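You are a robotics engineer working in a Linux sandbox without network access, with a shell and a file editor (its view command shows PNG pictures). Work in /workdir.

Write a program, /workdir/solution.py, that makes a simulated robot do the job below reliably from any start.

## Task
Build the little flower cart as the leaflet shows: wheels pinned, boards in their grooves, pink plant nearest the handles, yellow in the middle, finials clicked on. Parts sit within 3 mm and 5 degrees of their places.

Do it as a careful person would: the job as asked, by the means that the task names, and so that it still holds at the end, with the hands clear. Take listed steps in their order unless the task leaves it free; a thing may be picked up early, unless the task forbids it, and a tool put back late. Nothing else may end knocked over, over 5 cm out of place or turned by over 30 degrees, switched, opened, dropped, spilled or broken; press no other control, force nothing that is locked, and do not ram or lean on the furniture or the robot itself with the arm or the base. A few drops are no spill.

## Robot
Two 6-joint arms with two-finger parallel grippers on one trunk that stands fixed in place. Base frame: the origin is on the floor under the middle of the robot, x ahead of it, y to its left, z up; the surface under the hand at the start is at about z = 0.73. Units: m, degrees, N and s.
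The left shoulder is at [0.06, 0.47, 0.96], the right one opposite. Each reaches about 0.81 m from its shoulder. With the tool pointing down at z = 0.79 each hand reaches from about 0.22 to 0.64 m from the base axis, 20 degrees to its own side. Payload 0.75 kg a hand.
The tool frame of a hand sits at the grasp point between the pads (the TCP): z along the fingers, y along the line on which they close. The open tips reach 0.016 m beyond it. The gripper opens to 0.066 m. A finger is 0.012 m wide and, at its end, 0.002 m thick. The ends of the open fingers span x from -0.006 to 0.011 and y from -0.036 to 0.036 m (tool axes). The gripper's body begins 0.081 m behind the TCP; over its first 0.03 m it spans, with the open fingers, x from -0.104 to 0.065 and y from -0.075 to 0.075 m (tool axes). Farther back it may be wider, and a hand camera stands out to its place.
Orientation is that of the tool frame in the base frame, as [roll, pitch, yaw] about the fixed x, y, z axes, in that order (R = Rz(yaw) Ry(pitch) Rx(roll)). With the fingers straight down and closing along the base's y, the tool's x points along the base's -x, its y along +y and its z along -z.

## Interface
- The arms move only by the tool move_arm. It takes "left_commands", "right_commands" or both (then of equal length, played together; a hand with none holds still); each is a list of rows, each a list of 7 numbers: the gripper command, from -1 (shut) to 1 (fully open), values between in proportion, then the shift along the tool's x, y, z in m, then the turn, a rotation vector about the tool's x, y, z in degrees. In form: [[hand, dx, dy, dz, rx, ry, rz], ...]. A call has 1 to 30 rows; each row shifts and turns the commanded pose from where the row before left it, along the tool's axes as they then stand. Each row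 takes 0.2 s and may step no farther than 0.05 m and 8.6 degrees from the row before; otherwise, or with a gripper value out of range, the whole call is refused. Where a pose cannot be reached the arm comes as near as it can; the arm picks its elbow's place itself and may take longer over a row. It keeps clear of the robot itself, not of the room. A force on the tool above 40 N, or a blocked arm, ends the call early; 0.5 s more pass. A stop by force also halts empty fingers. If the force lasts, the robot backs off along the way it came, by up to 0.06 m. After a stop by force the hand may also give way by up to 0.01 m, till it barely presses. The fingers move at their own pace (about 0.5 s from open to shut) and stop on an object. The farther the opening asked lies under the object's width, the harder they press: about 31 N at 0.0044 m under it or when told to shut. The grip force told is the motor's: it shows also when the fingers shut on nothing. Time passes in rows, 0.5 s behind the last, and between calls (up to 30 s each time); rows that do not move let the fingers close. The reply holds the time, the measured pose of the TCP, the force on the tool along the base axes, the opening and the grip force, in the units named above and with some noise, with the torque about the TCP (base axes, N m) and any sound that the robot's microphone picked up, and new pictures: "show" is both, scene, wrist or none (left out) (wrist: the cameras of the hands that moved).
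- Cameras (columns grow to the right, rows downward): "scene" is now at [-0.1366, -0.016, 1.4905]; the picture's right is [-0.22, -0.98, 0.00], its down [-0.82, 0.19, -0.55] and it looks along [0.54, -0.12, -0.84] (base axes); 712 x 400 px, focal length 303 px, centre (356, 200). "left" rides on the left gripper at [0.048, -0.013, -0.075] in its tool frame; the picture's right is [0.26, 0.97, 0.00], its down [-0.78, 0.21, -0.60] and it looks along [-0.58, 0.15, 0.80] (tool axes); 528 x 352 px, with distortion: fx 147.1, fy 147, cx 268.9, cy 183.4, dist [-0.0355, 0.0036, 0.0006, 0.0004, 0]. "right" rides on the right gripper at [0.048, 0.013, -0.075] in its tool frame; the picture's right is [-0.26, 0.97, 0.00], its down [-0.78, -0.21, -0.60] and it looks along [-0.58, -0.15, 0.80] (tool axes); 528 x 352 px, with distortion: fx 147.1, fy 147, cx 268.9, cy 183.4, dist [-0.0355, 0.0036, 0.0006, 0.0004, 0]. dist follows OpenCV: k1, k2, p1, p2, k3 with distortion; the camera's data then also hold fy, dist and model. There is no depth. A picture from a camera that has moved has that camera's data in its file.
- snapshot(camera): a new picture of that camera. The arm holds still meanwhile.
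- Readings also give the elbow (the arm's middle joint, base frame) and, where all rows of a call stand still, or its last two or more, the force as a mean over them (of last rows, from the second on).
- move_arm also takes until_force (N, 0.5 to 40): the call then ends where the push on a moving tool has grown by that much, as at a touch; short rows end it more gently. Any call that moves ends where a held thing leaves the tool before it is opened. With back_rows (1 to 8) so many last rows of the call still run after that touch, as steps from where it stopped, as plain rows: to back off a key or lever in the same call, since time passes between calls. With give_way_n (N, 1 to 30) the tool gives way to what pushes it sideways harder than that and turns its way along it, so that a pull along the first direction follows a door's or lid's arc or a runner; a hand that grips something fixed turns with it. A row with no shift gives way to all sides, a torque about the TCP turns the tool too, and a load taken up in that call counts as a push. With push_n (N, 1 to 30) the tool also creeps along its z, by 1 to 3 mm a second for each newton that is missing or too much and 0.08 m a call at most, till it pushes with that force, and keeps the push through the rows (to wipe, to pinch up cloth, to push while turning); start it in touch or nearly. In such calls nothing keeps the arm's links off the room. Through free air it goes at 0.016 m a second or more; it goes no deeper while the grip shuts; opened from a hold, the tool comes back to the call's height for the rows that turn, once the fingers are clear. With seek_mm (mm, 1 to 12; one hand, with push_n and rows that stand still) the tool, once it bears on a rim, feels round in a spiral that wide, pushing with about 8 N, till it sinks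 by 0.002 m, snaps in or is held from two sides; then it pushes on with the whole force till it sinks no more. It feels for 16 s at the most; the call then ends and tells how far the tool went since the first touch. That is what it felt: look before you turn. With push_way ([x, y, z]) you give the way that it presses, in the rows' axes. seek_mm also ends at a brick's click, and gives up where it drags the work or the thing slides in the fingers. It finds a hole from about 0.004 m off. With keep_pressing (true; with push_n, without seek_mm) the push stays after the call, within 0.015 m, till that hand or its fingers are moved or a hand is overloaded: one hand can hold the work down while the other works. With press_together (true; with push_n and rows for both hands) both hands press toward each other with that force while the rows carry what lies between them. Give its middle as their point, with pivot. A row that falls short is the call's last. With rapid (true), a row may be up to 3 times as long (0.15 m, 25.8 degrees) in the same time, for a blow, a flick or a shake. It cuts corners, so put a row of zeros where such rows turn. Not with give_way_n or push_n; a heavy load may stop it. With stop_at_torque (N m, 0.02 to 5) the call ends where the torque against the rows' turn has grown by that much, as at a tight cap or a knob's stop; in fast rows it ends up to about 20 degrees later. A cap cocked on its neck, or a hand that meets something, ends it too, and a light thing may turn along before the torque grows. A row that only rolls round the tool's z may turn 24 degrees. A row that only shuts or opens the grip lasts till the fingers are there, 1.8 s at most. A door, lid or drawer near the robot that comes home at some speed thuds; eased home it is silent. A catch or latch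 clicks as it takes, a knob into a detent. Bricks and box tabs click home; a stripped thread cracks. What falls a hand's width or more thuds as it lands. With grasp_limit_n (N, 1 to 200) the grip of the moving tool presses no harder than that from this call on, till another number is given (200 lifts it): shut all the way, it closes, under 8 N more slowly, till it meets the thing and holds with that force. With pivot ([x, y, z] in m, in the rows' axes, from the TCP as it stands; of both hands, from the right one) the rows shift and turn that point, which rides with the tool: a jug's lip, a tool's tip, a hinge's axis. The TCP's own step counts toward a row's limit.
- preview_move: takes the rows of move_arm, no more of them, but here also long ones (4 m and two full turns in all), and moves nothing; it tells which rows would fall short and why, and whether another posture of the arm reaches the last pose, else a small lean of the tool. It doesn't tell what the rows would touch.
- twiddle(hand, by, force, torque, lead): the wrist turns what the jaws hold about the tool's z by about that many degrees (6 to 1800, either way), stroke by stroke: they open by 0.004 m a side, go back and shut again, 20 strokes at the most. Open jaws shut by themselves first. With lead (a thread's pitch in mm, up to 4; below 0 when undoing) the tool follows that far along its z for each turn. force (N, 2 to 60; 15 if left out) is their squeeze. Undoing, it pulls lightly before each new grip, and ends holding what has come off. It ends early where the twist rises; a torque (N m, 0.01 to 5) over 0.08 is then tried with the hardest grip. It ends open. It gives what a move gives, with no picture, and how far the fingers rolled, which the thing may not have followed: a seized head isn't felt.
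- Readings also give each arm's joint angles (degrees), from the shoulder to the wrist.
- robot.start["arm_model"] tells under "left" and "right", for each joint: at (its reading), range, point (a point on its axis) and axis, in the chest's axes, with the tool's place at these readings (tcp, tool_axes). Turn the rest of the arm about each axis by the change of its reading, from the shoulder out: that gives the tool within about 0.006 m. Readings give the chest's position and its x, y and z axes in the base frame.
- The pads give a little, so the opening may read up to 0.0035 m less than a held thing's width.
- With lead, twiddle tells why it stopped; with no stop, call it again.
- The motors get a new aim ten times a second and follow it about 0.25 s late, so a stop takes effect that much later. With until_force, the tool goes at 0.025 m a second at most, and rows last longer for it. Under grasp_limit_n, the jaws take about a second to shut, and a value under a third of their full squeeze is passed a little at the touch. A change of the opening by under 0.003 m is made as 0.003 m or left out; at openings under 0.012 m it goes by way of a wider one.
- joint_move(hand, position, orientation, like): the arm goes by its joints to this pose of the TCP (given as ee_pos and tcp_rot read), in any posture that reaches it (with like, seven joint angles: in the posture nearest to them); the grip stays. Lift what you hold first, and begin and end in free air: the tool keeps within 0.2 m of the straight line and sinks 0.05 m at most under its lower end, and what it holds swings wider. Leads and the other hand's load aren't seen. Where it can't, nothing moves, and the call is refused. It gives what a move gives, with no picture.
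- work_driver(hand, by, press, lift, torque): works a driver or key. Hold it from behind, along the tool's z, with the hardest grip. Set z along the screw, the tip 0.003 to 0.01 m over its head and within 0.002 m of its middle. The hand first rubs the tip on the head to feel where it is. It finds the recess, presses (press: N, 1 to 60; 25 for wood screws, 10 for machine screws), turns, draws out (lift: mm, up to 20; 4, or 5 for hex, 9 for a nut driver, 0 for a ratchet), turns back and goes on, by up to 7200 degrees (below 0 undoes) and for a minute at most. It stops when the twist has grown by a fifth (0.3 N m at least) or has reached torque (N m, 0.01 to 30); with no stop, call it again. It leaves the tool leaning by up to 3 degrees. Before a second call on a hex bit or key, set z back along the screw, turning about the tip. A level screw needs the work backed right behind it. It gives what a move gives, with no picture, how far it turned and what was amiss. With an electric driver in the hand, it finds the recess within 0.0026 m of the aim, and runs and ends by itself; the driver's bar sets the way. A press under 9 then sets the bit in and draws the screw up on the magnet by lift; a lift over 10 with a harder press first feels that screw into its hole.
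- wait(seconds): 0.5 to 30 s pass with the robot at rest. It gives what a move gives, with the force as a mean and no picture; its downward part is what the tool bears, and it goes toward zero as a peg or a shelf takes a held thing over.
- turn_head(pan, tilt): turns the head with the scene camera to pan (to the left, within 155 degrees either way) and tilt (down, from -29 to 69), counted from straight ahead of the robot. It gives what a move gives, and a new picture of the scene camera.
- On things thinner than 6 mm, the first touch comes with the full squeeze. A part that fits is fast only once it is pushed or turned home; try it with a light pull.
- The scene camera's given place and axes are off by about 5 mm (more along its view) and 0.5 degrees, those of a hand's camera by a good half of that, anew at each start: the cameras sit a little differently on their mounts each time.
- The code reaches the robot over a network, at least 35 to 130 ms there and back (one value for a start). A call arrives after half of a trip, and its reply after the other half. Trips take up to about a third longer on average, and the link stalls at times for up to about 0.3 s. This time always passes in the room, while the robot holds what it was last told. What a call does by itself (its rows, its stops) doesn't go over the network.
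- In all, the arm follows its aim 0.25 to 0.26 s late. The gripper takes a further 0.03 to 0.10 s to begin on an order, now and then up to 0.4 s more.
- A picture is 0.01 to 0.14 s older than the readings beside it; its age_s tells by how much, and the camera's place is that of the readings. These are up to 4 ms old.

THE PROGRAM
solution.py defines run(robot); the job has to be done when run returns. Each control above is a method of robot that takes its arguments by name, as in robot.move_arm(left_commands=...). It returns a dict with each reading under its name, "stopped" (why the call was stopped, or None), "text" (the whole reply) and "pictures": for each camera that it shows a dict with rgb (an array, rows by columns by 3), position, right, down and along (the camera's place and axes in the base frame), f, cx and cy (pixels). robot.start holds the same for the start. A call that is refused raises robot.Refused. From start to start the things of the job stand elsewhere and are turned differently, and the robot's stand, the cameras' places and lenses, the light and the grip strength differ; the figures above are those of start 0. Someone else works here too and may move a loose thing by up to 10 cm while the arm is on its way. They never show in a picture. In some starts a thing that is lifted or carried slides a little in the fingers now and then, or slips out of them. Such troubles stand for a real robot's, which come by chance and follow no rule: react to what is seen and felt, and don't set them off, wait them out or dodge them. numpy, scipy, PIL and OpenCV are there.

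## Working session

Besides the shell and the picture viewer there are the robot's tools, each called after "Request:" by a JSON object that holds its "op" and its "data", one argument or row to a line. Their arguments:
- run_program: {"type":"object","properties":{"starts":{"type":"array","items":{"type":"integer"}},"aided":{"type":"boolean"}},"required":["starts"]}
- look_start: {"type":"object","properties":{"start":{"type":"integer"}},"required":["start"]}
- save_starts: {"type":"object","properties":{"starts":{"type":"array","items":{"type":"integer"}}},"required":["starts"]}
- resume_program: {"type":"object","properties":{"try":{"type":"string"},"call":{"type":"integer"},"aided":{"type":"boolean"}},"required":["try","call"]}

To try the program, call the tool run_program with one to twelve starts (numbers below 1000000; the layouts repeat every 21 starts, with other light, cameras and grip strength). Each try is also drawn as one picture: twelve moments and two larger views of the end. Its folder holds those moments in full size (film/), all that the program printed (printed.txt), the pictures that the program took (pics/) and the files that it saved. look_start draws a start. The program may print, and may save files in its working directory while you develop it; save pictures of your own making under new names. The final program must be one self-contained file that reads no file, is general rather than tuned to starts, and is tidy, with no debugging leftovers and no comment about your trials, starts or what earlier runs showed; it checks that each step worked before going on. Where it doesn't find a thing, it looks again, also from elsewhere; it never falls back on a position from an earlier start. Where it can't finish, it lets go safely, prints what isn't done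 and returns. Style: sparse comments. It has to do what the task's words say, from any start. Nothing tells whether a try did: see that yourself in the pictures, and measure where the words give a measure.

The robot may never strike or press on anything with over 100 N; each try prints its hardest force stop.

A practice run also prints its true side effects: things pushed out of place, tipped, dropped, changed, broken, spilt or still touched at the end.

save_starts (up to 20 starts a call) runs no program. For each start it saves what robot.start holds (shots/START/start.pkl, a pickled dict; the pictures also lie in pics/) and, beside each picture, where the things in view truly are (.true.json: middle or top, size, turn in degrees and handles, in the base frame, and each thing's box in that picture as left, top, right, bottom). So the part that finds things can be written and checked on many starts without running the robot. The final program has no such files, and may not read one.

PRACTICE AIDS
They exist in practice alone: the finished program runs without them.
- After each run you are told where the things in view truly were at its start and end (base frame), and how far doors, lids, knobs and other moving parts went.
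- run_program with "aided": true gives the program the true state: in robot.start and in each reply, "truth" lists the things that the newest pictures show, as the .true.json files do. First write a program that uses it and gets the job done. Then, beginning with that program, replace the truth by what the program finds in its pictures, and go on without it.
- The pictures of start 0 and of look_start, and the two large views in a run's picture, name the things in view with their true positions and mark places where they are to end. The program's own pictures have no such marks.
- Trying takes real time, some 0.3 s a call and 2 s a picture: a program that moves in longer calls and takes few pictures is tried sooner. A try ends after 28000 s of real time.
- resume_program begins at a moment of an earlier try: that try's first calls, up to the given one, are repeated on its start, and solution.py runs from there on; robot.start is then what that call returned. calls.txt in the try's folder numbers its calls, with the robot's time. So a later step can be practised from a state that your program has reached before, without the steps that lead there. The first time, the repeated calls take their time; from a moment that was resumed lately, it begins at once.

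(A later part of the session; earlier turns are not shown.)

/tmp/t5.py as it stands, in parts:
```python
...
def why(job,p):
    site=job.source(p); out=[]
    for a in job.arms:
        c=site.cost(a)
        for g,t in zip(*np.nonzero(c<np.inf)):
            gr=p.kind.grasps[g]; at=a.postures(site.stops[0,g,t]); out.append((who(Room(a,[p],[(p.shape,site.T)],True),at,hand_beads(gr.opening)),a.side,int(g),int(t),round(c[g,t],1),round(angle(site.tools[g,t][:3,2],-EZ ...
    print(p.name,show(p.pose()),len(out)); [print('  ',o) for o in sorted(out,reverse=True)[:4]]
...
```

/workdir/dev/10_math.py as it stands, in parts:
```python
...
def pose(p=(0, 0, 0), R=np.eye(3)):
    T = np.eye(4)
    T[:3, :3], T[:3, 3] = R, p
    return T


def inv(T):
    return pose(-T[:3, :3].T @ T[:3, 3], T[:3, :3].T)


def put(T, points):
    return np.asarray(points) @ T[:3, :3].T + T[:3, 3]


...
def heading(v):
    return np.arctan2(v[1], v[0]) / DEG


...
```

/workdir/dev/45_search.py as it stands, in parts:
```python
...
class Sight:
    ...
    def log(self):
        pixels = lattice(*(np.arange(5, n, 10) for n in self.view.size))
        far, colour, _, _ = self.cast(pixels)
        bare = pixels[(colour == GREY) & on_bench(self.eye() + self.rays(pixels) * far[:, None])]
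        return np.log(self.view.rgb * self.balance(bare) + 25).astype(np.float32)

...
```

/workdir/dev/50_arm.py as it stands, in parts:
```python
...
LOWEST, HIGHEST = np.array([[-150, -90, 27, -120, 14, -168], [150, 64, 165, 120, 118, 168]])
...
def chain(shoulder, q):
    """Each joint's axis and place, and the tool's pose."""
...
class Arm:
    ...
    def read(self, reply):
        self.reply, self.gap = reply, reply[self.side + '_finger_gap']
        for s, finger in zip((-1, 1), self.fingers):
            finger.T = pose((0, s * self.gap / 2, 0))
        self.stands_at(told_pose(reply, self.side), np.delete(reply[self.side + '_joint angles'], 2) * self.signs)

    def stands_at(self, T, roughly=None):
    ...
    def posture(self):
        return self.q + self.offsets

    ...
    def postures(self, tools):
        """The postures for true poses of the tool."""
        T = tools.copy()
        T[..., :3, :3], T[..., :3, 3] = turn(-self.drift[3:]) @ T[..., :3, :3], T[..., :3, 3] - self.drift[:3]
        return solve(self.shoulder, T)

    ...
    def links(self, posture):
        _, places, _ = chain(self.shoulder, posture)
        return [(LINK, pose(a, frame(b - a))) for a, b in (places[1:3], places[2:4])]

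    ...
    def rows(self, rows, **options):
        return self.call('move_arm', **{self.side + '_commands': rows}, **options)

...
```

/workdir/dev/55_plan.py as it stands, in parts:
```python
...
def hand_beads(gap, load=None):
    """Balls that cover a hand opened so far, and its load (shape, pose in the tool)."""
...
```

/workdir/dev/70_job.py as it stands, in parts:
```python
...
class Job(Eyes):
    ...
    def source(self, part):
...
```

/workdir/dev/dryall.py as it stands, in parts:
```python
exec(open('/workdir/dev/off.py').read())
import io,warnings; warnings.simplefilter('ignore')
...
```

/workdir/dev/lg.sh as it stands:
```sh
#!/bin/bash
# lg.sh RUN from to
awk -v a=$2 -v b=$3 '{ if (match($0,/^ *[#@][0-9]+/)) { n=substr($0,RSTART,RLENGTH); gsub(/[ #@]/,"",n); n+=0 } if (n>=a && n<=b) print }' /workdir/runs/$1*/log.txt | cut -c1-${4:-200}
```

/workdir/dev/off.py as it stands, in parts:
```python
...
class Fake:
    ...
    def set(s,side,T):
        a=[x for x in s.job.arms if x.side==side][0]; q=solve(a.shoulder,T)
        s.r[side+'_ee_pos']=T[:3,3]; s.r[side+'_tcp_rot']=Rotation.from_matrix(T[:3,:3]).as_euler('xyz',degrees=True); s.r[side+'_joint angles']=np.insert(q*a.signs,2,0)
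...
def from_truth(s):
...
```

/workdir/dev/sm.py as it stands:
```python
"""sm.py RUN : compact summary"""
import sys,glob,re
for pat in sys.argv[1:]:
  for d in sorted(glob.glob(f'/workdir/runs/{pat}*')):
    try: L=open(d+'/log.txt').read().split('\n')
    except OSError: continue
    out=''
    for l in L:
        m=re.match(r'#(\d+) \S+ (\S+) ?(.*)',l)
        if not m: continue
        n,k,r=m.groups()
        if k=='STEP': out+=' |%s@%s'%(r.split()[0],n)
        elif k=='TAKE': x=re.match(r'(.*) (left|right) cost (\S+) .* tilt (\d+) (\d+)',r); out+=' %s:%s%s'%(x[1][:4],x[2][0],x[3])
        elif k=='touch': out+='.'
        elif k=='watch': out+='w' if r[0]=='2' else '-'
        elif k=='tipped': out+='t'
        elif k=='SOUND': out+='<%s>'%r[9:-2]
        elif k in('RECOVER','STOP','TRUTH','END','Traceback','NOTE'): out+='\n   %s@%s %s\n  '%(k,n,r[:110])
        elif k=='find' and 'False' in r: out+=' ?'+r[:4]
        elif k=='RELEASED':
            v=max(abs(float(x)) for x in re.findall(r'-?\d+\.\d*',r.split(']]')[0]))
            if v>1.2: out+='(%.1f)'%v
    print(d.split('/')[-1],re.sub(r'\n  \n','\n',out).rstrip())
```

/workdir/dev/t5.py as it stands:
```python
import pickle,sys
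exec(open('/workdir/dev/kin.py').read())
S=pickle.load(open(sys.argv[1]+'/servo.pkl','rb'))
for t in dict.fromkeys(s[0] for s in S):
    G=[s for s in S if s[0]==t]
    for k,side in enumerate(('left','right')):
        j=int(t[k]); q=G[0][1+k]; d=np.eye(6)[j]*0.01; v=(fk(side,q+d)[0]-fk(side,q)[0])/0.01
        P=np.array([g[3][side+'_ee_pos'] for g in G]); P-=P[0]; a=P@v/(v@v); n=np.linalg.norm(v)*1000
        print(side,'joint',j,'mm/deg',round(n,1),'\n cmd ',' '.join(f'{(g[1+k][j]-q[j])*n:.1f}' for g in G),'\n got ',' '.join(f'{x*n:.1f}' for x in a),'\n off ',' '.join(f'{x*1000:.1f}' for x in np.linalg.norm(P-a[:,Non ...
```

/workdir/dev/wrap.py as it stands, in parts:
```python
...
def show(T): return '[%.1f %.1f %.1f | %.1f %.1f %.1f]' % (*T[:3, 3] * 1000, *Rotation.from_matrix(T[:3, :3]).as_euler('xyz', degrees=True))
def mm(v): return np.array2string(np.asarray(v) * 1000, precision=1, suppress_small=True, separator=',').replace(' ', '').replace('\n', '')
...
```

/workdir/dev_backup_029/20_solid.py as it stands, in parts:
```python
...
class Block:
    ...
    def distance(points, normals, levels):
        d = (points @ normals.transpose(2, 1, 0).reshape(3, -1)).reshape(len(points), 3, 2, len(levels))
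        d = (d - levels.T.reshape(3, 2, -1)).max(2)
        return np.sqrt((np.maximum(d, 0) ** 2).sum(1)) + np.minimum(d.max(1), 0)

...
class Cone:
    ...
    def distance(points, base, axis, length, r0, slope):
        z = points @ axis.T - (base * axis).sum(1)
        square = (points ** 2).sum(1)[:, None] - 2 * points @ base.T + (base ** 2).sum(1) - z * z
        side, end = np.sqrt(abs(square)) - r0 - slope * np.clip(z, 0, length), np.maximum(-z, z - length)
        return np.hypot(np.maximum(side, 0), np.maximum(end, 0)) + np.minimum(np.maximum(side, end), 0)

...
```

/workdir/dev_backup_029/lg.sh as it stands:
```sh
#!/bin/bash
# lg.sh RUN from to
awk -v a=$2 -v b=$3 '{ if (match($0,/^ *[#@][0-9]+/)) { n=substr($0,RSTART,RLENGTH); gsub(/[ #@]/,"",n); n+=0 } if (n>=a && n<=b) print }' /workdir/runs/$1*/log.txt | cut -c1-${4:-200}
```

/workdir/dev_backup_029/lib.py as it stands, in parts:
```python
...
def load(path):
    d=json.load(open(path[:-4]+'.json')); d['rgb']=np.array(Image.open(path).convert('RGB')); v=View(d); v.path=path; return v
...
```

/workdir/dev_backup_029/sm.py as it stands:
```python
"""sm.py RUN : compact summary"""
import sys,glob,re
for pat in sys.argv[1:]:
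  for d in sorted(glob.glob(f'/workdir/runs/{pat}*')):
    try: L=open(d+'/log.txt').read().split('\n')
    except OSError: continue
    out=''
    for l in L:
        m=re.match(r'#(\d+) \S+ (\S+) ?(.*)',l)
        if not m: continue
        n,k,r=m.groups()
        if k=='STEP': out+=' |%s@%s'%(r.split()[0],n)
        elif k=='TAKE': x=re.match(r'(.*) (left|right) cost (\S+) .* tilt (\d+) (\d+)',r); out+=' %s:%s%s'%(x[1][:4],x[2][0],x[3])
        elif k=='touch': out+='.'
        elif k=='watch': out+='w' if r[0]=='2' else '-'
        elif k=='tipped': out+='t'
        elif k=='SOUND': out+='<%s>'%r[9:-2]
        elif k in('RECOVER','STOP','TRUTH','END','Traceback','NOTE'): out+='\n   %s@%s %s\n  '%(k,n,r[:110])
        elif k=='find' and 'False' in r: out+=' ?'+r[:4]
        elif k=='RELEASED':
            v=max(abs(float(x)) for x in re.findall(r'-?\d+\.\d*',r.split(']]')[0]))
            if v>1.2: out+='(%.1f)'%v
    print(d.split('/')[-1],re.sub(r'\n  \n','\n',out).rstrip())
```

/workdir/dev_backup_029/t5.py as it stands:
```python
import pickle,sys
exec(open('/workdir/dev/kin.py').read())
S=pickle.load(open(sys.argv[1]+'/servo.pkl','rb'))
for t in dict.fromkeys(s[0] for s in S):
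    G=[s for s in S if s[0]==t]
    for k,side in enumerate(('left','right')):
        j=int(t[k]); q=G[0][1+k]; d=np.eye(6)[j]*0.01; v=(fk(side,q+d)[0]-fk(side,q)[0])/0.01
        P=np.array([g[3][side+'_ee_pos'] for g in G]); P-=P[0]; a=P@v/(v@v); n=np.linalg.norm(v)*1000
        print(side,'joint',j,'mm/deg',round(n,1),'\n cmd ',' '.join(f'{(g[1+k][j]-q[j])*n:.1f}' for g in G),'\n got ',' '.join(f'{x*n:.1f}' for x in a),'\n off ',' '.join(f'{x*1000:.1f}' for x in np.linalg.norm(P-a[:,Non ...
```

```bash
cd /workdir && python dev/sm.py 030 | grep -v "is not to be seen" | grep -v "^ *$" | grep -v "^ *?purp" | cut -c1-420 | awk '!s[$0]++' | head -90
```

```text
030_start11  |0@0
   TRUTH@10 side board [520.,293.,755.] -82.0
   TRUTH@10 cart wheel [618.,-202.,782.] -87.0
   TRUTH@10 linch pin [622.,-262.,756.] -87.0
   TRUTH@10 canopy pole [625.,-312.,813.] -87.0
   |1@40 pink:r0.4 yell:r0.0 chas:l0.6 |2@171 whee:r0.1w... |3@252 whee:r0.7... |4@308 ?linc ?linc ?linc linc:r1.0w.t. |5@393 linc:r0.2 linc:r4.6w.. |6@508 tail:l0.6w.... |7@617 side:l0.1w.... |8@723 side:l0.2w..... |9@903 pink:r0.4w.. |10@976 yell:r0.0w.. |11@1061 purp:r0.0w.. |12@1132 pole:r0.8-.. |13@1199 pole:r0.0w.. |14@1280 cano:l2.9w.. |15@1349 fini:l2.1w.. |16@1419 fini:l2.0w.. |17@1490<snap><snap> |18@1547
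   TRUTH@1555 leaflet [829.,-5.,863.] -90.0
   RECOVER@1581 a purple plant has come off
   END@3021 11 [('whee', '[-0.2,1.,-0.5]'), ('whee', '[0.1,-0.4,-0.9]'), ('linc', '[-0.1,0.1,0.1]'), ('linc', '[-0.,-0.,0.
030_start13  |0@0
   TRUTH@9 side board [463.,343.,755.] -84.0
   TRUTH@9 cart wheel [611.,-244.,782.] -91.0
   TRUTH@9 canopy pole [610.,-354.,813.] -91.0
   TRUTH@14 leaflet [829.,-5.,863.] -90.0
   |1@38 pink:r0.0 fini:l0.0 chas:l0.7
   STOP@150 stopped (left hand): the held thing left the tool; the commanded pose is now the measured one
   RECOVER@150 left arm: stopped (left hand): the held thing left the tool; the commanded pose is now the measured one
   TRUTH@157 cart chassis [489.,27.,777.] -90.0
   chas:l0.4 |2@206 whee:r0.1w... |3@288 whee:r0.3w
   RECOVER@330 right arm: it found no way there; nothing moved
  w... |4@401 ?linc ?linc ?linc ?linc ?linc ?linc linc:r0.9w.. |5@512 linc:r1.1 linc:r4.0w..... |6@648 tail:l0.7w.... |7@762 side:l0.2w.... |8@860 side:l0.2w.... |9@963 ?cano pink:r0.5w.. |10@1034 yell:r0.0w.. |11@1105 purp:r0.0w. |12@1175 pole:r0.9-.. |13@1247 pole:r0.0w.. |14@1322 cano:l3.0w.. |15@1409 ?fini ?fini ?fini fini:l3.4-.. |16@1482 fini:l0.1 fini:l1.6w...... |17@1608<snap><snap> |18@1670
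   END@1687 19 [('whee', '[0.,0.4,-0.9]'), ('whee', '[-0.2,-0.3,-0.7]'), ('linc', '[0.1,0.1,-0.]'), ('linc', '[0.1,0.1,0.2
030_start2  |0@0
   TRUTH@10 side board [425.,353.,755.] -99.0
   TRUTH@10 cart wheel [624.,-245.,782.] -86.0
   TRUTH@10 canopy pole [631.,-354.,813.] -86.0
   ?fini
   TRUTH@15 linch pin [628.,-305.,756.] -86.0
   |1@40 pink:r0.0 chas:l0.4
   TRUTH@89 leaflet [835.,-34.,863.] -91.0
   |2@128 ?fini whee:r0.1w... |3@207 whee:r0.6w
   RECOVER@249 right arm: it found no way there; nothing moved
  w... |4@321 linc:r0.5w.. |5@407 linc:r2.9w.. |6@476 tail:l0.7w
   RECOVER@512 left arm: it found no way there; nothing moved
   RECOVER@514 left arm: it found no way there; nothing moved
   RECOVER@516 left arm: it found no way there; nothing moved
   RECOVER@518 left arm: it found no way there; nothing moved
   RECOVER@520 left arm: it found no way there; nothing moved
   RECOVER@522 left arm: it found no way there; nothing moved
   RECOVER@524 left arm: it found no way there; nothing moved
   RECOVER@526 left arm: it found no way there; nothing moved
   RECOVER@528 left arm: it found no way there; nothing moved
   RECOVER@530 left arm: it found no way there; nothing moved
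   RECOVER@532 left arm: it found no way there; nothing moved
   END@537 6 [('whee', '[-0.,1.,-0.4]'), ('whee', '[-0.1,-0.4,-0.4]'), ('linc', '[-0.,0.,-0.1]'), ('linc', '[0.,-0.,0.1]'
030_start22  |0@0
   TRUTH@9 side board [523.,296.,755.] -88.0
   TRUTH@9 cart wheel [662.,-228.,782.] -112.0
   TRUTH@9 canopy pole [621.,-330.,813.] -112.0
   TRUTH@14 leaflet [833.,-21.,863.] -91.0
   |1@39 pink:r0.0 chas:l1.1 |2@130 whee:r0.1w... |3@212 whee:r1.3w... |4@287 linc:r0.6w.. |5@370 linc:r4.1w.. |6@444 tail:l0.7w.... |7@580 side:l0.2w.... |8@686 side:l0.3w.... |9@791 pink:r0.4w.. |10@873 yell:r0.0w. |11@946 purp:r0.0w.. |12@1019 pole:r0.8w.. |13@1104 pole:r0.0w.. |14@1179 cano:l4.0w.. |15@1251 fini:l2.0w.. |16@1332 fini:l1.8w.. |17@1408<snap><snap> |18@1465
   RECOVER@1498 a purple plant has come off
   TRUTH@1608 leaflet [824.,-715.,863.] -90.0
   END@2904 11 [('whee', '[0.3,0.,-0.8]'), ('whee', '[-0.4,-0.5,-0.7]'), ('linc', '[0.1,0.,0.1]'), ('linc', '[-0.,0.3,-0.]
030_start27  |0@0
   TRUTH@10 side board [411.,352.,755.] -127.0
   TRUTH@10 cart wheel [645.,-195.,782.] -73.0
   TRUTH@10 canopy pole [676.,-300.,813.] -73.0
   TRUTH@10 ball finial [559.,-89.,739.] 37.0
   |1@41 pink:r0.0 purp:r0.0 chas:l0.2 |2@173 whee:r0.3.... |3@242 whee:r1.6w... |4@315 linc:r0.4w.. |5@387 linc:r4.5w.. |6@466 tail:l0.7w.... |7@592 side:l0.2w.... |8@718 side:l0.3w.... |9@835 pink:r0.5w.. |10@906 yell:r0.0w.. |11@979 purp:r0.0w.. |12@1050 pole:r0.8-.. |13@1128 pole:r0.2w.
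   RECOVER@1195 right arm: it found no way there; nothing moved
  w.
   RECOVER@1250 right arm: it found no way there; nothing moved
   RECOVER@1302 right arm: it found no way there; nothing moved
   RECOVER@1365 right arm: it found no way there; nothing moved
   RECOVER@1419 right arm: it found no way there; nothing moved
   RECOVER@1466 right arm: it found no way there; nothing moved
   RECOVER@1518 right arm: it found no way there; nothing moved
   RECOVER@1576 right arm: it found no way there; nothing moved
  w.. |14@1643 cano:l2.0w.. |15@1714
   TRUTH@1723 leaflet [835.,-2.,863.] -89.0
   fini:r2.0w.. |16@1797 fini:l0.5 fini:l1.8w.. |17@1920<snap><snap> |18@1975
   END@1991 19 [('whee', '[-0.1,0.9,-0.6]'), ('whee', '[-0.2,0.1,-0.9]'), ('linc', '[0.,-0.1,0.]'), ('linc', '[-0.,0.3,-0.
030_start7  |0@0
   TRUTH@10 side board [385.,389.,755.] -102.0
   TRUTH@10 cart wheel [578.,-146.,782.] -57.0
   TRUTH@10 canopy pole [638.,-238.,813.] -57.0
   TRUTH@10 ball finial [640.,389.,739.] -147.0
   |1@41 pink:l0.0 purp:r0.0 chas:l0.4 |2@182 whee:r0.2w.... |3@268 whee:r0.8w... |4@349 linc:r0.4w.. |5@428 linc:r3.2w.. |6@523 tail:l0.8w.... |7@619 side:l0.2w.... |8@741 side:l0.3w.... |9@869 pink:l0.0w.. |10@944 yell:r0.0w.. |11@1017 purp:r0.0w.. |12@1094 pole:r0.8w... |13@1181 pole:r0.2w.. |14@1256 cano:l2.1
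   TRUTH@1266 leaflet [831.,30.,863.] -90.0
  w.... |15@1347 fini:l2.5w.. |16@1422 fini:l0.4 fini:l1.6w....... |17@1573<snap><snap> |18@1636
   RECOVER@1669 a purple plant has come off
   TRUTH@1770 leaflet [824.,-665.,863.] -90.0
   END@3176 11 [('whee', '[0.1,0.2,0.1]'), ('whee', '[0.1,-1.3,-0.4]'), ('linc', '[0.,-0.,0.1]'), ('linc', '[0.,-0.1,0.]')
```

```bash
cd /workdir && dev/lg.sh 030_start2/ 495 520 220 2>/dev/null || awk '{ if (match($0,/^ *[#@][0-9]+/)) { n=substr($0,RSTART,RLENGTH); gsub(/[ #@]/,"",n); n+=0 } if (n>=495 && n<=520) print }' runs/030_start2/log.txt | cut -c1-220; sed -n 500,520p runs/030_start2/calls.txt | cut -c1-200; ls runs/030_start2 | grep -v "^o" | head -30
```

```text
500 690.7 s joint_move
501 691.5 s joint_move
502 697.1 s move_arm
503 698.0 s joint_move
504 699.1 s wait
505 699.3 s snapshot
506 707.1 s move_arm
507 711.0 s move_arm
508 711.8 s joint_move
509 712.9 s wait
510 713.1 s snapshot
511 714.5 s wait
512 714.6 s snapshot
513 716.8 s wait
514 718.4 s wait
515 720.4 s wait
516 722.0 s wait
517 723.9 s wait
518 725.6 s wait
519 727.5 s wait
520 729.1 s wait
calls.txt
ck00.pkl
ck01.pkl
ck02.pkl
ck03.pkl
ck04.pkl
ck05.pkl
ck06.pkl
film
film.png
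log.txt
pics
printed.txt
solution.py
truth.pkl
```

```bash
cd /workdir && sed -i 's#/workdir/runs/\$1\*/log.txt#$(ls -d /workdir/runs/$1 /workdir/runs/$1* 2>/dev/null | head -1)/log.txt#' dev/lg.sh && cat dev/lg.sh | tail -1 && dev/lg.sh 030_start2 495 520 220; cat dev/ov.py; ls runs/030_start2/pics | tail -5; cat runs/030_start2/pics/$(ls runs/030_start2/pics | grep json | tail -1) | head -c 1500
```

```text
awk -v a=$2 -v b=$3 '{ if (match($0,/^ *[#@][0-9]+/)) { n=substr($0,RSTART,RLENGTH); gsub(/[ #@]/,"",n); n+=0 } if (n>=a && n<=b) print }' $(ls -d /workdir/runs/$1 /workdir/runs/$1* 2>/dev/null | head -1)/log.txt | cut -c1-${4:-200}
#508 712s watch 2 184
  @505 left: wheelR 0.95/91~2.3 boardR 0.69/105~1.5 canopy 1.00/68~1.0 chassi 0.76/501~2.3 wheel 0.71/37~2.3 wheel 0.65/50~2.2 pole 0.83/6~2.5 side 0.83/51~1.4 side 0.81/64~1.4 ; {no 0.54>0.68} tail 0.54/79~0.5 ;
  @510 left: chassi 0.73/380~0.3 wheel 0.70/21~0.4 wheel 0.60/51~0.3 ; {no 0.58>0.60} tail 0.58/80~0.4 ;
  @512 right: chassi 0.73/359~0.3 wheel 0.52/117~0.6 wheel 0.87/16~0.4 ; tail 0.93/56~0.6 ;
#512 714s measure [[-3.3,-0.5,7.4],[-3.1,-0.5,7.2]] doubt 0.77
#512 714s RECOVER left arm: it found no way there; nothing moved
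#514 718s RECOVER left arm: it found no way there; nothing moved
#516 722s RECOVER left arm: it found no way there; nothing moved
#518 726s RECOVER left arm: it found no way there; nothing moved
#520 729s RECOVER left arm: it found no way there; nothing moved
"""ov.py RUN n1 n2 ... [crop=x0,y0,x1,y1] [scale=s] [raw=1] -> pics/a.png"""
import sys,glob,numpy as np
from PIL import Image, ImageDraw
o=dict(a.split('=') for a in sys.argv[2:] if '=' in a); d=glob.glob('/workdir/runs/%s*'%sys.argv[1])[0]; ims=[]
for n in [a for a in sys.argv[2:] if '=' not in a]:
    if 'raw' in o:
        f=glob.glob(d+'/pics/%03d_*.png'%int(n))[0]; im=Image.open(f).convert('RGB'); im=im.resize((im.width*2,im.height*2),Image.BICUBIC)
        if 'scene' not in f: im=im.rotate(180)
    else: im=Image.open(d+'/o%04d.jpg'%int(n))
    if 'crop' in o: im=im.crop(tuple(map(int,o['crop'].split(','))))
    s=float(o.get('scale',1)); im=im.resize((int(im.width*s),int(im.height*s)),Image.BICUBIC); ImageDraw.Draw(im).text((4,4),n,fill=(255,255,0)); ims.append(im)
c=int(o.get('cols',2)); w,h=max(i.width for i in ims),max(i.height for i in ims); S=Image.new('RGB',(w*min(c,len(ims)),h*((len(ims)+c-1)//c)))
for k,i in enumerate(ims): S.paste(i,(k%c*w,k//c*h))
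S.save('/workdir/pics/a.png')
552_left.png
557_left.json
557_left.png
559_right.json
559_right.png
{"position": [0.2536, -0.046, 0.8966], "right": [-0.3746, 0.5254, 0.764], "down": [0.8093, -0.2169, 0.546], "along": [0.4525, 0.8227, -0.344], "f": 147.1, "cx": 268.9, "cy": 183.4, "fy": 147.0, "dist": [-0.0355, 0.0036, 0.0006, 0.0004, 0], "model": "radial", "age_s": 0.023}
```

View /workdir/runs/030_start2/film.png

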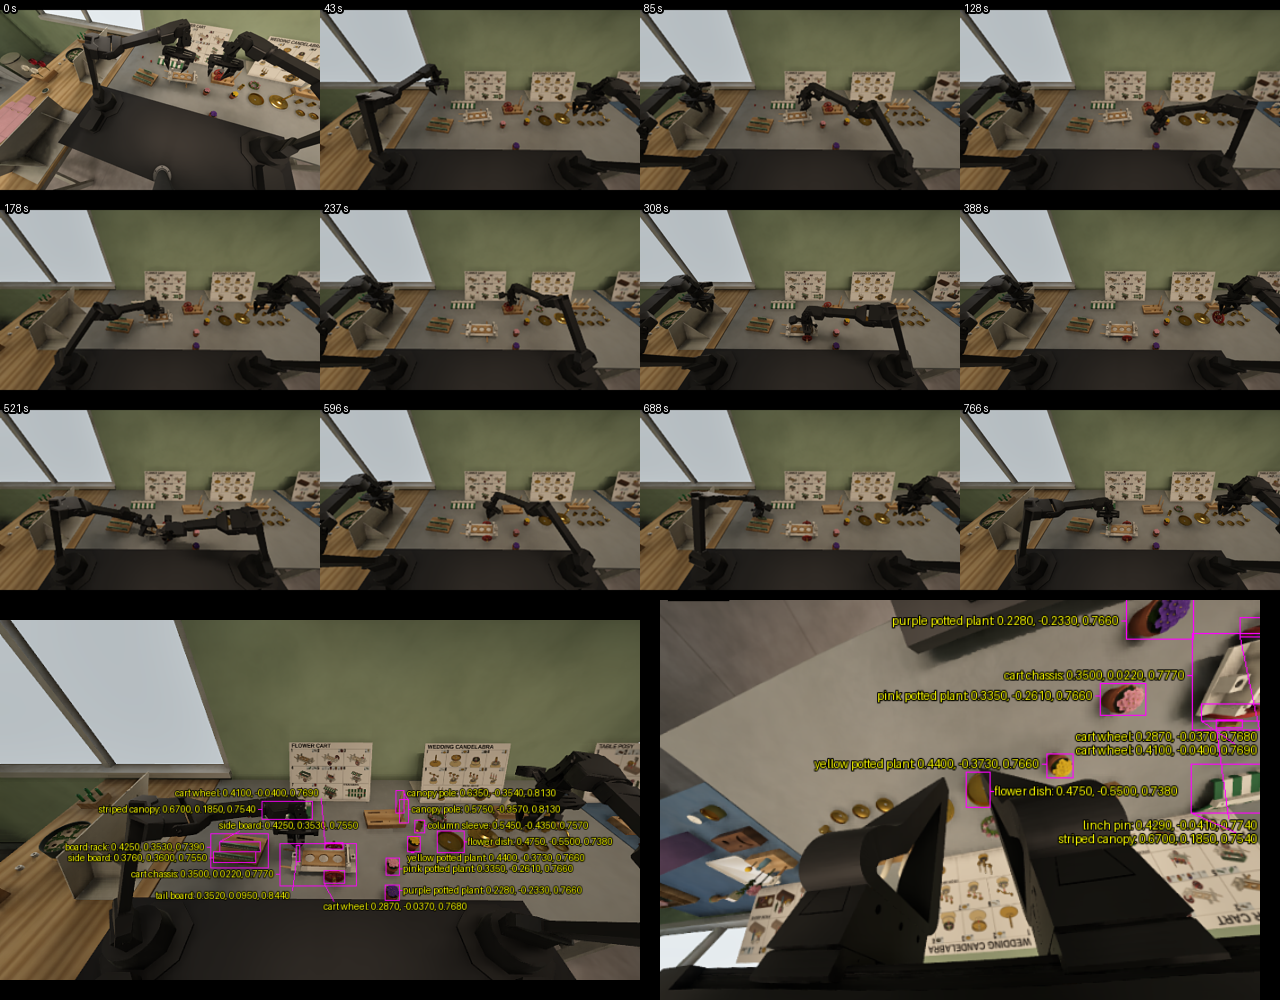

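```bash
cd /workdir && cat dev/lib.py | head -30; cat > /tmp/near.py <<'E'
exec(open('/workdir/dev/off.py').read())
import warnings; warnings.simplefilter('ignore')
job=from_truth(0); rows=[]
for d in sorted(glob.glob('/workdir/runs/030*')+glob.glob('/workdir/runs/029*')):
    calls=[l.split() for l in open(d+'/calls.txt')]; snaps=[int(c[0]) for c in calls if c[-1]=='snapshot']
    ps=sorted(glob.glob(d+'/pics/*.json'),key=lambda f:int(os.path.basename(f).split('_')[0])); ps=[p for p in ps if 'true' not in p][-len(snaps):]
    L=open(d+'/log.txt').read().split('\n'); ref=[int(l.split()[0][1:]) for l in L if 'no way there' in l]
    seen=set()
    for (n1,p1),(n2,p2) in zip(zip(snaps,ps),zip(snaps[1:],ps[1:])):
        a,b=(p.split('_')[-1][:-5] for p in (p1,p2))
        if n2-n1==2 and {a,b}=={'left','right'}:
            for side,p in ((a,p1),(b,p2)):
                j=json.load(open(p)); arm=job.arms[side=='right']; R=Rotation.from_matrix(np.stack([j['right'],j['down'],j['along']],1)).as_matrix()
                arm.stands_at(pose(j['position'],R)@inv(arm.mount))
            A,B=job.arms; res=[]
            for x,y in ((A,B),(B,A)):
                bodies=[(t.shape,t.pose()) for t in (y.palm,*y.fingers)]+y.links(y.posture())
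                balls=hand_beads(0.04); _,pl,T=chain(x.shoulder,x.posture()); P=np.r_[put(T,balls[:,:3]),np.linspace(pl[2],pl[3],8)]; r=np.r_[balls[:,3],np.full(8,.042)]
                g=np.array([s.distance(put(inv(U),P))-r for s,U in bodies]); i,k=np.unravel_index(g.argmin(),g.shape); res.append((round(g.min()*1000),['palm','f','f','upper','fore'][i],mm(balls[k,:3]) if k<len(balls) else 'fore'))
            bad=any(0<=r-n2<=12 for r in ref)
            key=(tuple(np.round(job.arms[b=='right'].q/3)),bad)
            if key in seen: continue
            seen.add(key); rows.append((min(res),bad,d[-8:],n2,a,round(1000*np.linalg.norm(A.pose()[:3,3]-B.pose()[:3,3])),A.q.round(),B.q.round()))
rows.sort(key=lambda r:r[0])
for i,r in enumerate(rows):
    if i<16 or r[1]: print(i,*r)
print(len(rows))
E
python /tmp/near.py
```

```text
import sys, json, glob, pickle, time
from PIL import Image
SRC=sorted(glob.glob('/workdir/dev/[0-9][0-9]_*.py'))
for f in SRC: exec(compile(open(f).read(),f,'exec'))
def load(path):
    d=json.load(open(path[:-4]+'.json')); d['rgb']=np.array(Image.open(path).convert('RGB')); v=View(d); v.path=path; return v
def render(view,cam,bodies):
    W,H=view.size; u,v=np.meshgrid(np.arange(W),np.arange(H)); rays=view.rays(np.stack([u,v],-1).reshape(-1,2))@cam[:3,:3].T
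    out=[]
    for k in range(0,len(rays),20000):
        t,c,n,w=cast(bodies,cam[:3,3],rays[k:k+20000]); out.append(COLOURS[c]*(0.68+0.32*n[:,2:]+0.08*n[:,:1]))
    return np.concatenate(out).reshape(H,W,3).astype(np.uint8)
def overlay(view,Es,sc=3,crop=True,pad=15,flip=True):
    """Es: list of (uv, normal, residual or None)"""
    im=cv2.resize(view.rgb.clip(0,255).astype(np.uint8),None,fx=sc,fy=sc,interpolation=cv2.INTER_CUBIC)
    for uv,nn,res in Es:
        for k,(p,n) in enumerate(zip(uv,nn)):
            t=np.array([n[1],-n[0]])*0.6; a=((p+0.5-t)*sc-0.5)*16; b=((p+0.5+t)*sc-0.5)*16
            col=(0,255,255) if res is None else ((0,255,0) if abs(res[k])<0.5 else (255,255,0) if abs(res[k])<1.0 else (255,0,255))
            cv2.line(im,tuple(int(x) for x in a),tuple(int(x) for x in b),col,1,cv2.LINE_AA,4)
    uv=np.concatenate([e[0] for e in Es]) if Es else []
    if crop is True and len(uv):
        lo=np.maximum(uv.min(0)-pad,0).astype(int)*sc; hi=(uv.max(0)+pad).astype(int)*sc; im=im[lo[1]:hi[1],lo[0]:hi[0]]
    elif isinstance(crop,tuple): im=im[crop[1]*sc:crop[3]*sc,crop[0]*sc:crop[2]*sc]
    return im[::-1,::-1] if view.size[0]==528 and flip else im
def fitE(f):
    if f.seen<=2: return (np.zeros((0,2)),np.zeros((0,2)),None)
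    return (f.pixels(f.y)[0],f.edges.normal,np.where(f.like>0.04,f.miss,9) if getattr(f,'good',True) else None)
def sheet(ims,out,W=1900):
    rows=[[]]
0 (-4, 'f', '[54.,21.,-83.]') False _start22 915 right 75 [-82.  47.  70.  53.  76.   7.] [58. 48. 55.  1. 77. -4.]
1 (-3, 'f', '[-24.,47.,-40.]') False _start13 583 right 52 [-39.  61.  50. -43.  60. 104.] [  31.   60.   54.   57.   82. -115.]
2 (-3, 'f', '[5.9,21.7,16.]') False 9_start4 358 right 44 [-43.  42.  82. -63.  34.  87.] [34. 58. 55. 45. 79. 66.]
3 (3, 'palm', '[-93.,17.,-107.]') True 0_start2 512 left 85 [-53.  30.  84.   1.  64. -53.] [ 53.  31. 102.  84.  35. -56.]
4 (4, 'f', '[-93.,17.,-107.]') True 0_start2 241 right 88 [-35.  43.  87. -82.  35.  60.] [ 44.  54.  52.   6.  71. -45.]
5 (5, 'f', '[8.4,-19.9,16.]') False _start11 380 right 90 [-49.  32. 101. -58.  50. -39.] [ 74.  32. 102. -39.  42.  94.]
6 (5, 'palm', '[-93.,17.,-107.]') False 9_start4 1212 left 90 [-55.  32.  62.  -8.  75.  36.] [  37.   57.   26.   43.   94. -129.]
7 (5, 'palm', '[-93.,17.,-107.]') True 0_start2 247 right 88 [-35.  43.  87. -83.  35.  60.] [ 45.  53.  54.   5.  70. -43.]
8 (6, 'f', '[-93.,0.,-107.]') False _start27 271 right 82 [-34.  44.  85. -83.  40.  59.] [ 44.  53.  54.   8.  66. -49.]
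9 (6, 'palm', '[-93.,17.,-107.]') True 9_start0 506 left 88 [-55.  28.  88.   6.  60. -59.] [ 54.  30. 104.  85.  33. -65.]
10 (6, 'palm', '[-93.,17.,-107.]') False 9_start4 1266 left 89 [-55.  32.  62.  -8.  74.  36.] [  37.   56.   26.   44.   94. -129.]
11 (6, 'palm', '[-93.,17.,-107.]') True _start13 321 right 72 [-35.  44.  87. -81.  38.  57.] [ 44.  52.  55.   9.  65. -50.]
12 (7, 'palm', '[-93.,17.,-107.]') False 9_start0 499 left 91 [-53.  30.  83.  -0.  66. -54.] [ 54.  30. 104.  85.  33. -65.]
13 (8, 'f', '[9.8,-24.9,8.9]') False _start11 360 right 85 [-49.  31. 101. -58.  50. -39.] [ 72.  29.  99. -30.  46.  84.]
14 (8, 'palm', '[-64.,-17.,-107.]') False _start11 543 left 129 [-54.  31.  82.   2.  66. -50.] [ 60.  27.  97. -15.  35. -42.]
15 (8, 'palm', '[-93.,17.,-107.]') True _start13 327 right 74 [-35.  44.  86. -81.  37.  57.] [ 44.  50.  58.   9.  63. -50.]
20 (10, 'palm', '[17.,64.,-92.]') True _start27 1240 right 90 [-77.  33.  90.  62.  44.  38.] [52. 16. 96. -1. 53.  1.]
24 (11, 'palm', '[17.,64.,-92.]') True _start27 1184 right 90 [-77.  33.  90.  62.  44.  37.] [52. 16. 97. -1. 52.  0.]
155
```

```bash
cd /workdir && for r in 22:1465:1500 7:1636:1670 13:1670:1690 27:1975:1992; do IFS=: read a b c <<< $r; dev/lg.sh 030_start$a $b $c 900 | grep -o "^ *@[0-9]* [a-z]*\|([a-z]* -\?[0-9.]*)\|!\?purple [0-9./]*\|SITS.*" | tr '\n' ' ' | sed 's/@/\n@/g'; echo; done; python dev/ov.py 030_start22 1472 1478 1484 1497 scale=0.7 2>&1 | tail -1; ls runs/030_start22/o14[6-9]*
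```

```text
  
@1473 right (wheel 0.00) (wheel 0.00) (linch 0.00) (linch 0.00) (tail 0.02) (side 0.48) (side 0.76) (pink 0.04) (yellow 0.11) (purple -0.11) (pole 0.00) (pole 0.00) (canopy 0.48) (finial 0.00) (finial 0.00)   
@1482 left !purple 0.22/18 (wheel 0.28) (wheel 0.00) (linch 0.23) (linch 0.00) (tail 0.00) (side 0.52) (side -0.03) (pink 0.00) (yellow -0.10) (purple -0.35) (pole 0.00) (pole 0.00) (canopy 0.62) (finial 0.00) (finial 0.00)   
@1486 left !purple 0.00/0 (purple 0.00)   
@1490 left !purple 0.00/0 (purple 0.00)   
@1498 right !purple 0.00/0 (purple 0.00) SITS purple plant False purple  
  
@1644 right (wheel 0.00) (wheel 0.00) (linch 0.00) (linch 0.00) (tail 0.00) (side 0.41) (side 0.78) (pink 0.05) (yellow 0.09) (purple -0.02) (pole 0.00) (pole 0.00) (canopy 0.49) (finial 0.00) (finial 0.00)   
@1652 left !purple 0.39/17 (wheel 0.15) (wheel 0.00) (linch 0.19) (linch 0.00) (tail 0.00) (side 0.67) (side -0.02) (pink -0.00) (yellow -0.02) (purple -0.47) (pole 0.00) (pole 0.00) (canopy 0.64) (finial 0.00) (finial 0.00)   
@1656 left !purple 0.00/0 (purple 0.00)   
@1661 left !purple 0.00/0 (purple 0.00)   
@1669 right !purple 0.00/0 (purple 0.00) SITS purple plant False purple  
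  
@1679 right (wheel 0.00) (wheel 0.00) (linch 0.00) (linch 0.00) (tail 0.12) (side 0.42) (side 0.75) (pink 0.06) (yellow 0.07) (purple -0.13) (pole 0.00) (pole 0.00) (canopy 0.31) (finial 0.00) (finial 0.00)   
@1684 right !purple 0.37/19 (wheel 0.26) (wheel 0.00) (linch 0.00) (linch 0.00) (tail 0.50) (side 0.55) (side 0.00) (pink 0.00) (yellow 0.00) (purple 0.09) (pole 0.00) (pole 0.40) (canopy 0.66) (finial 0.00) (finial 0.00) 
  
@1983 right !purple 0.39/10 (wheel 0.00) (wheel 0.00) (linch 0.00) (linch 0.00) (tail 0.08) (side 0.21) (side 0.81) (pink 0.25) (yellow 0.35) (purple 0.16) (pole 0.00) (pole 0.00) (canopy 0.69) (finial 0.00) (finial 0.00)   
@1988 right purple 0.53/18 (wheel 0.29) (wheel 0.00) (linch 0.16) (linch 0.00) (tail 0.00) (side 0.52) (side 0.00) (pink 0.00) (yellow 0.00) (purple 0.03) (pole 0.00) (pole 0.34) (canopy 0.53) (finial 0.00) (finial 0.00) 
FileNotFoundError: [Errno 2] No such file or directory: '/workdir/runs/030_start22/o1472.jpg'
runs/030_start22/o1473.jpg
runs/030_start22/o1482.jpg
runs/030_start22/o1486.jpg
runs/030_start22/o1490.jpg
runs/030_start22/o1498.jpg
```

```bash
cd /workdir && python dev/ov.py 030_start22 1473 1482 scale=0.8
```

```text
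(no output)
```

View /workdir/pics/a.png

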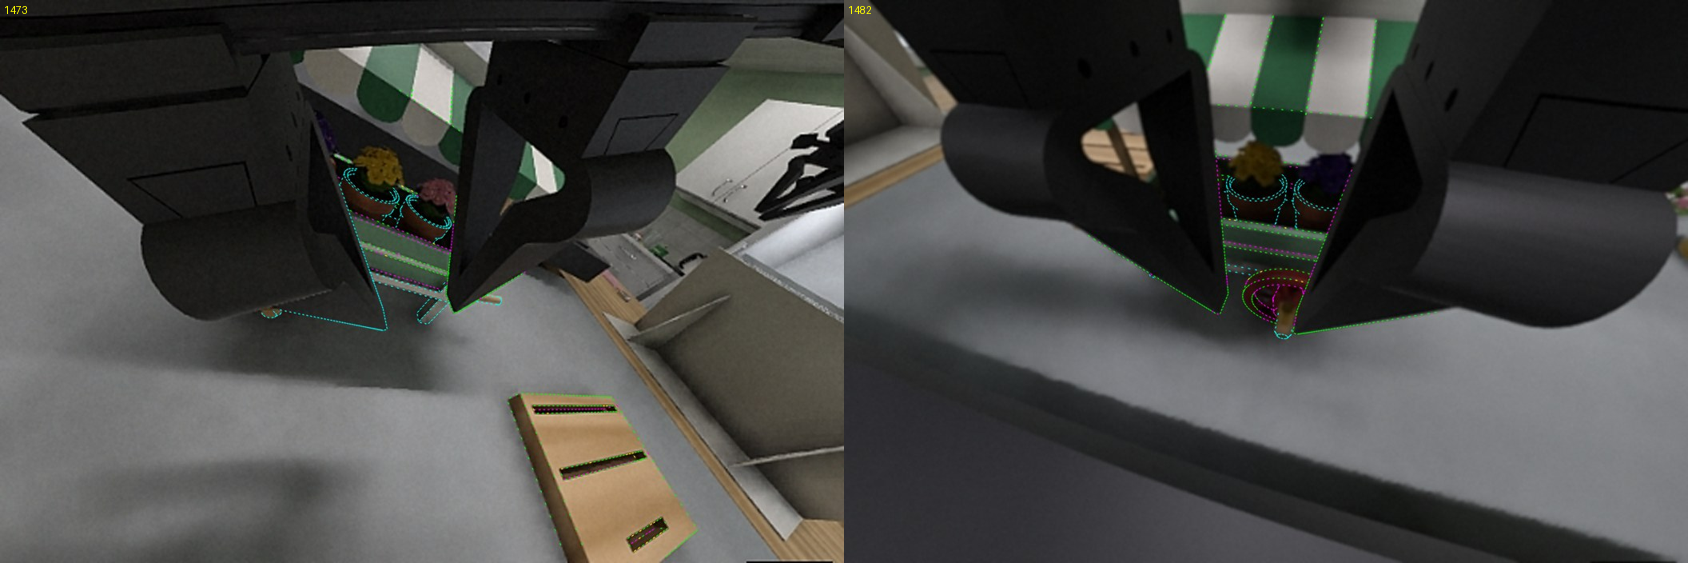

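```bash
cd /workdir && dev/lg.sh 030_start13 125 206 170 | grep -v "^  @" ; sed -n 138,152p runs/030_start13/calls.txt | tr '\n' ';'; echo; grep -h "BOLD" runs/030*/log.txt | grep -o "^ *@[0-9]* [a-z]*\|{BOLD[^}]*} [^;]\{0,40\}" | tr '\n' ' ' | sed 's/@/\n@/g' | head -50; grep -h "STEP 18" runs/030*/log.txt
```

```text
#130 204s TAKE chassis left cost 0.7 g2 skew 0 [503.6 3.2 730.0 | 0.0 0.0 -93.1] tilt 15 15
#145 224s gap 18.1
#150 228s STOP stopped (left hand): the held thing left the tool; the commanded pose is now the measured one
#150 228s RECOVER left arm: stopped (left hand): the held thing left the tool; the commanded pose is now the measured one
#157 244s TRUTH cart chassis [489.,27.,777.] -90.0
#157 244s find chassis [487.0 3.6 730.0 | -0.0 0.0 -90.5]
#162 259s TAKE chassis left cost 0.4 g2 skew 0 [486.8 3.7 730.0 | -0.0 0.0 -90.6] tilt 15 15
#178 276s gap 18.1
#206 298s STEP 2 cpu 32
138 217.3 s joint_move;139 218.2 s joint_move;140 219.2 s wait;141 219.3 s snapshot;142 220.7 s joint_move;143 221.6 s joint_move;144 222.4 s joint_move;145 223.8 s move_arm;146 224.6 s joint_move;147 225.4 s joint_move;148 226.2 s joint_move;149 227.2 s joint_move;150 227.9 s joint_move;151 229.5 s wait;152 231.1 s wait;
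  
@701 left {BOLD 0.49>0.56} side 0.56/134~1.4    
@733 left {BOLD 0.65>0.71} wheelR 0.93/54~0.7 boardR 0.64/274~1.0 c   
@349 right {BOLD 0.43>0.72} wheel 0.72/58~3.7    
@663 left {BOLD 0.64>0.74} wheelR 0.79/50~0.9 boardR 0.70/164~1.6 c   
@30 right {BOLD 0.53>0.73} wheelR 0.94/59~18.0 canopy 0.90/225~28.9   
@671 left {BOLD 0.42>0.58} side 0.58/138~0.2    
@767 left {BOLD 0.59>0.65} canopy 0.96/16~1.9 chassi 0.55/182~1.6 w   
@1357 left {BOLD 0.44>0.71} boardR 0.71/228~5.1    
@1652 left {BOLD 0.62>0.70} boardR 0.88/67~0.2 canopy 1.00/36~1.3 !c #1547 1983s STEP 18 cpu 190
#1670 2158s STEP 18 cpu 225
#1465 1887s STEP 18 cpu 147
#1975 2539s STEP 18 cpu 185
#1636 2110s STEP 18 cpu 158
```

```bash
cd /workdir && python - <<'E'
import pickle
s=pickle.load(open('shots/0/start.pkl','rb'))
m=s['arm_model']['left']
print(type(m), m.keys() if isinstance(m,dict) else '')
for j in m['joints'] if 'joints' in m else m: print(j)
E
cat > /tmp/t6.py <<'E'
exec(open('/workdir/dev/off.py').read())
import warnings; warnings.simplefilter('ignore')
for s in range(20):
    job=from_truth(s); f=lambda t:'(%.0f,%.0f,%.0f)'%(*t.pose()[:2,3]*1000,heading(t.pose()[:3,0]))
    print(s,'W',f(job.racks[0]),'C',f(job.canopy),'F',*[f(p) for p in job.parts[5:7]],'P',*[f(p) for p in job.parts if p.name=='linch pin' and not p.parent],job.info.split('finials')[1])
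E
python /tmp/t6.py
```

```text
<class 'dict'> dict_keys(['at', 'range', 'point', 'axis', 'slides', 'tcp', 'tool_axes'])
at
range
point
axis
slides
tcp
tool_axes
0 W (584,-270,-88) C (625,213,-93) F (597,479,119) (607,45,-21) P  2 []
1 W (617,-259,-112) C (670,185,-90) F (388,384,-57) (649,417,124) P  2 []
2 W (597,-292,-86) C (670,185,-90) F (629,373,24) (600,500,-130) P  1 []
3 W (650,-112,-91) C (591,260,-104) F (506,491,-37) (523,-13,-74) P (563,-174,-98) (514,-280,-179)  2 []
4 W (623,-268,-117) C (598,217,-78) F (671,378,-143) (576,495,119) P  2 []
5 W (623,-155,-98) C (670,285,-90) F (763,444,-15) (544,399,4) P (423,-125,-10)  2 []
6 W (629,-247,-73) C (648,175,-87) F (559,-89,-143) (650,489,-29) P  2 []
7 W (577,-200,-57) C (670,235,-90) F (438,532,5) (640,389,33) P  2 []
8 W (619,-206,-85) C (712,172,-90) F (367,395,-79) (403,351,-88) P  2 []
9 W (585,-245,-90) C (670,185,-90) F (325,277,67) (660,417,-47) P (388,-145,168) (662,-218,173)  2 []
10 W (613,-276,-102) C (720,185,-90) F (492,482,-79) (313,110,52) P  2 []
11 W (590,-249,-87) C (670,185,-90) F (343,250,15) (600,500,-130) P (477,-161,-179)  1 []
12 W (569,-181,-123) C (732,336,17) F (299,383,47) (600,500,-130) P  1 []
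13 W (580,-289,-91) C (670,185,-90) F (383,114,97) (600,500,-130) P (480,-223,42)  1 []
14 W (556,-264,-94) C (670,185,-90) F (639,515,37) (321,89,-47) P (387,-180,-177)  2 []
15 W (546,-243,-84) C (670,185,-90) F (374,121,67) (368,434,84) P  2 []
16 W (562,-274,-81) C (656,207,-89) F (570,169,-162) (476,115,116) P (692,-230,-158)  2 []
17 W (593,-292,-88) C (670,185,-90) F (539,284,53) (600,500,-130) P  1 []
18 W (609,-211,-58) C (681,393,73) F (529,482,82) (367,188,19) P  2 []
19 W (575,-257,-93) C (670,185,-90) F (722,381,-28) (600,500,-130) P  1 []
```

```bash
cd /workdir && python - <<'E'
import pickle
s=pickle.load(open('shots/0/start.pkl','rb'))
m=s['arm_model']['left']; print(m['range'], m['at'])
E
grep -h "find finial\|find linch" runs/030_start{2,11,13}/log.txt | grep -v False; python - <<'E'
import pickle,glob
for r in (2,11,13):
    U={}
    for n,T in pickle.load(open(f'/workdir/runs/030_start{r}/truth.pkl','rb')):
        for t in T:
            if t['name'] in('ball finial',) and t['centre'][2]<0.75: U.setdefault(tuple(round(x,2) for x in t['centre'][:2]),(n,t['centre'],t['yaw']))
    print(r,list(U.values()))
E
```

```text
[[-175.0, 175.0], [-104.0, 70.0], [0.0, 0.0], [2.0, 178.0], [-175.0, 175.0], [-105.0, 126.0], [-175.0, 175.0]] [53.01, 21.65, 0.0, 74.1, -0.04, 85.19, 52.75]
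#10 24s find finial [627.7 356.1 738.6 | -0.0 81.0 -157.9]
#208 308s find finial [655.1 478.7 738.6 | 0.0 81.0 -150.4]
#10 21s find finial [338.8 243.7 742.0 | 0.0 0.0 -12.0]
#10 21s find finial [558.9 480.4 738.6 | 0.0 81.0 -58.2]
#327 448s find linch pin [479.7 -156.3 736.0 | -178.3 90.0 -89.4]
#1354 1737s find finial [339.8 252.8 738.6 | 0.0 81.0 15.4]
#1358 1746s find finial [555.9 492.0 738.6 | -0.0 81.0 -65.1]
#9 20s find finial [380.4 111.9 738.6 | -0.0 81.0 90.7]
#9 20s find finial [691.8 364.8 738.6 | -0.0 81.0 -144.7]
#87 162s find finial [380.6 111.8 738.6 | -0.0 81.0 95.1]
#433 620s find linch pin [477.1 -226.3 736.0 | -1.3 90.0 -51.4]
#1418 1840s find finial [691.6 365.1 738.6 | -0.0 81.0 -145.2]
#1427 1865s find finial [691.7 365.2 738.6 | -0.0 81.0 -145.1]
#1438 1890s find finial [691.5 365.3 738.6 | -0.0 81.0 -129.8]
2 [(15, [0.661, 0.474, 0.739], -173.0), (19, [0.629, 0.373, 0.739], -156.0)]
11 [(10, [0.343, 0.25, 0.739], -165.0), (15, [0.563, 0.486, 0.739], 113.0)]
13 [(9, [0.383, 0.114, 0.739], -83.0), (14, [0.692, 0.368, 0.739], 51.0), (130, [0.327, 0.246, 0.739], 36.0), (1523, [0.321, 0.241, 0.739], -22.0)]
```

```bash
cd /workdir && cat > /tmp/t7.py <<'E'
exec(open('/tmp/t5.py').read().split('job=from_truth(5)')[0])
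job=from_truth(5); p=job.parts[5]; print(show(p.pose())); site=job.source(p); a=job.arms[0]
q=a.postures(site.stops); over=np.maximum(LOWEST-q,q-HIGHEST); m=np.nan_to_num(over.max(-1).max(0),nan=99)
for i in np.argsort(m.ravel())[:5]:
    g,t=np.unravel_index(i,m.shape); print(g,t,m[g,t].round(1),q[:,g,t].round(0).tolist(),site.tools[g,t][:3,2].round(2))
why(job,p)
E
python /tmp/t7.py
```

```text
[763.0 444.0 739.0 | 0.0 81.0 -15.0]
30 0 0.1 [[2.0, 64.0, 59.0, -60.0, 15.0, 70.0], [3.0, 55.0, 72.0, -78.0, 14.0, 89.0], [2.0, 61.0, 60.0, -56.0, 16.0, 65.0]] [ 0.75 -0.2  -0.63]
30 3 0.1 [[-7.0, 64.0, 63.0, 105.0, 16.0, -79.0], [-8.0, 56.0, 77.0, 119.0, 18.0, -95.0], [-7.0, 61.0, 65.0, 100.0, 15.0, -74.0]] [ 0.83  0.16 -0.53]
29 18 0.2 [[2.0, 64.0, 60.0, -65.0, 14.0, -105.0], [3.0, 55.0, 74.0, -83.0, 14.0, -86.0], [2.0, 61.0, 61.0, -60.0, 15.0, -110.0]] [ 0.75 -0.2  -0.63]
27 19 0.3 [[-2.0, 64.0, 54.0, -1.0, 20.0, -164.0], [-2.0, 55.0, 67.0, -1.0, 16.0, -164.0], [-2.0, 62.0, 55.0, -0.0, 21.0, -165.0]] [ 0.67 -0.03 -0.74]
28 2 0.9 [[-5.0, 65.0, 53.0, 31.0, 20.0, -11.0], [-6.0, 55.0, 67.0, 40.0, 17.0, -21.0], [-5.0, 62.0, 54.0, 29.0, 21.0, -9.0]] [ 0.7   0.11 -0.7 ]
finial [763.0 444.0 739.0 | 0.0 81.0 -15.0] 0
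```

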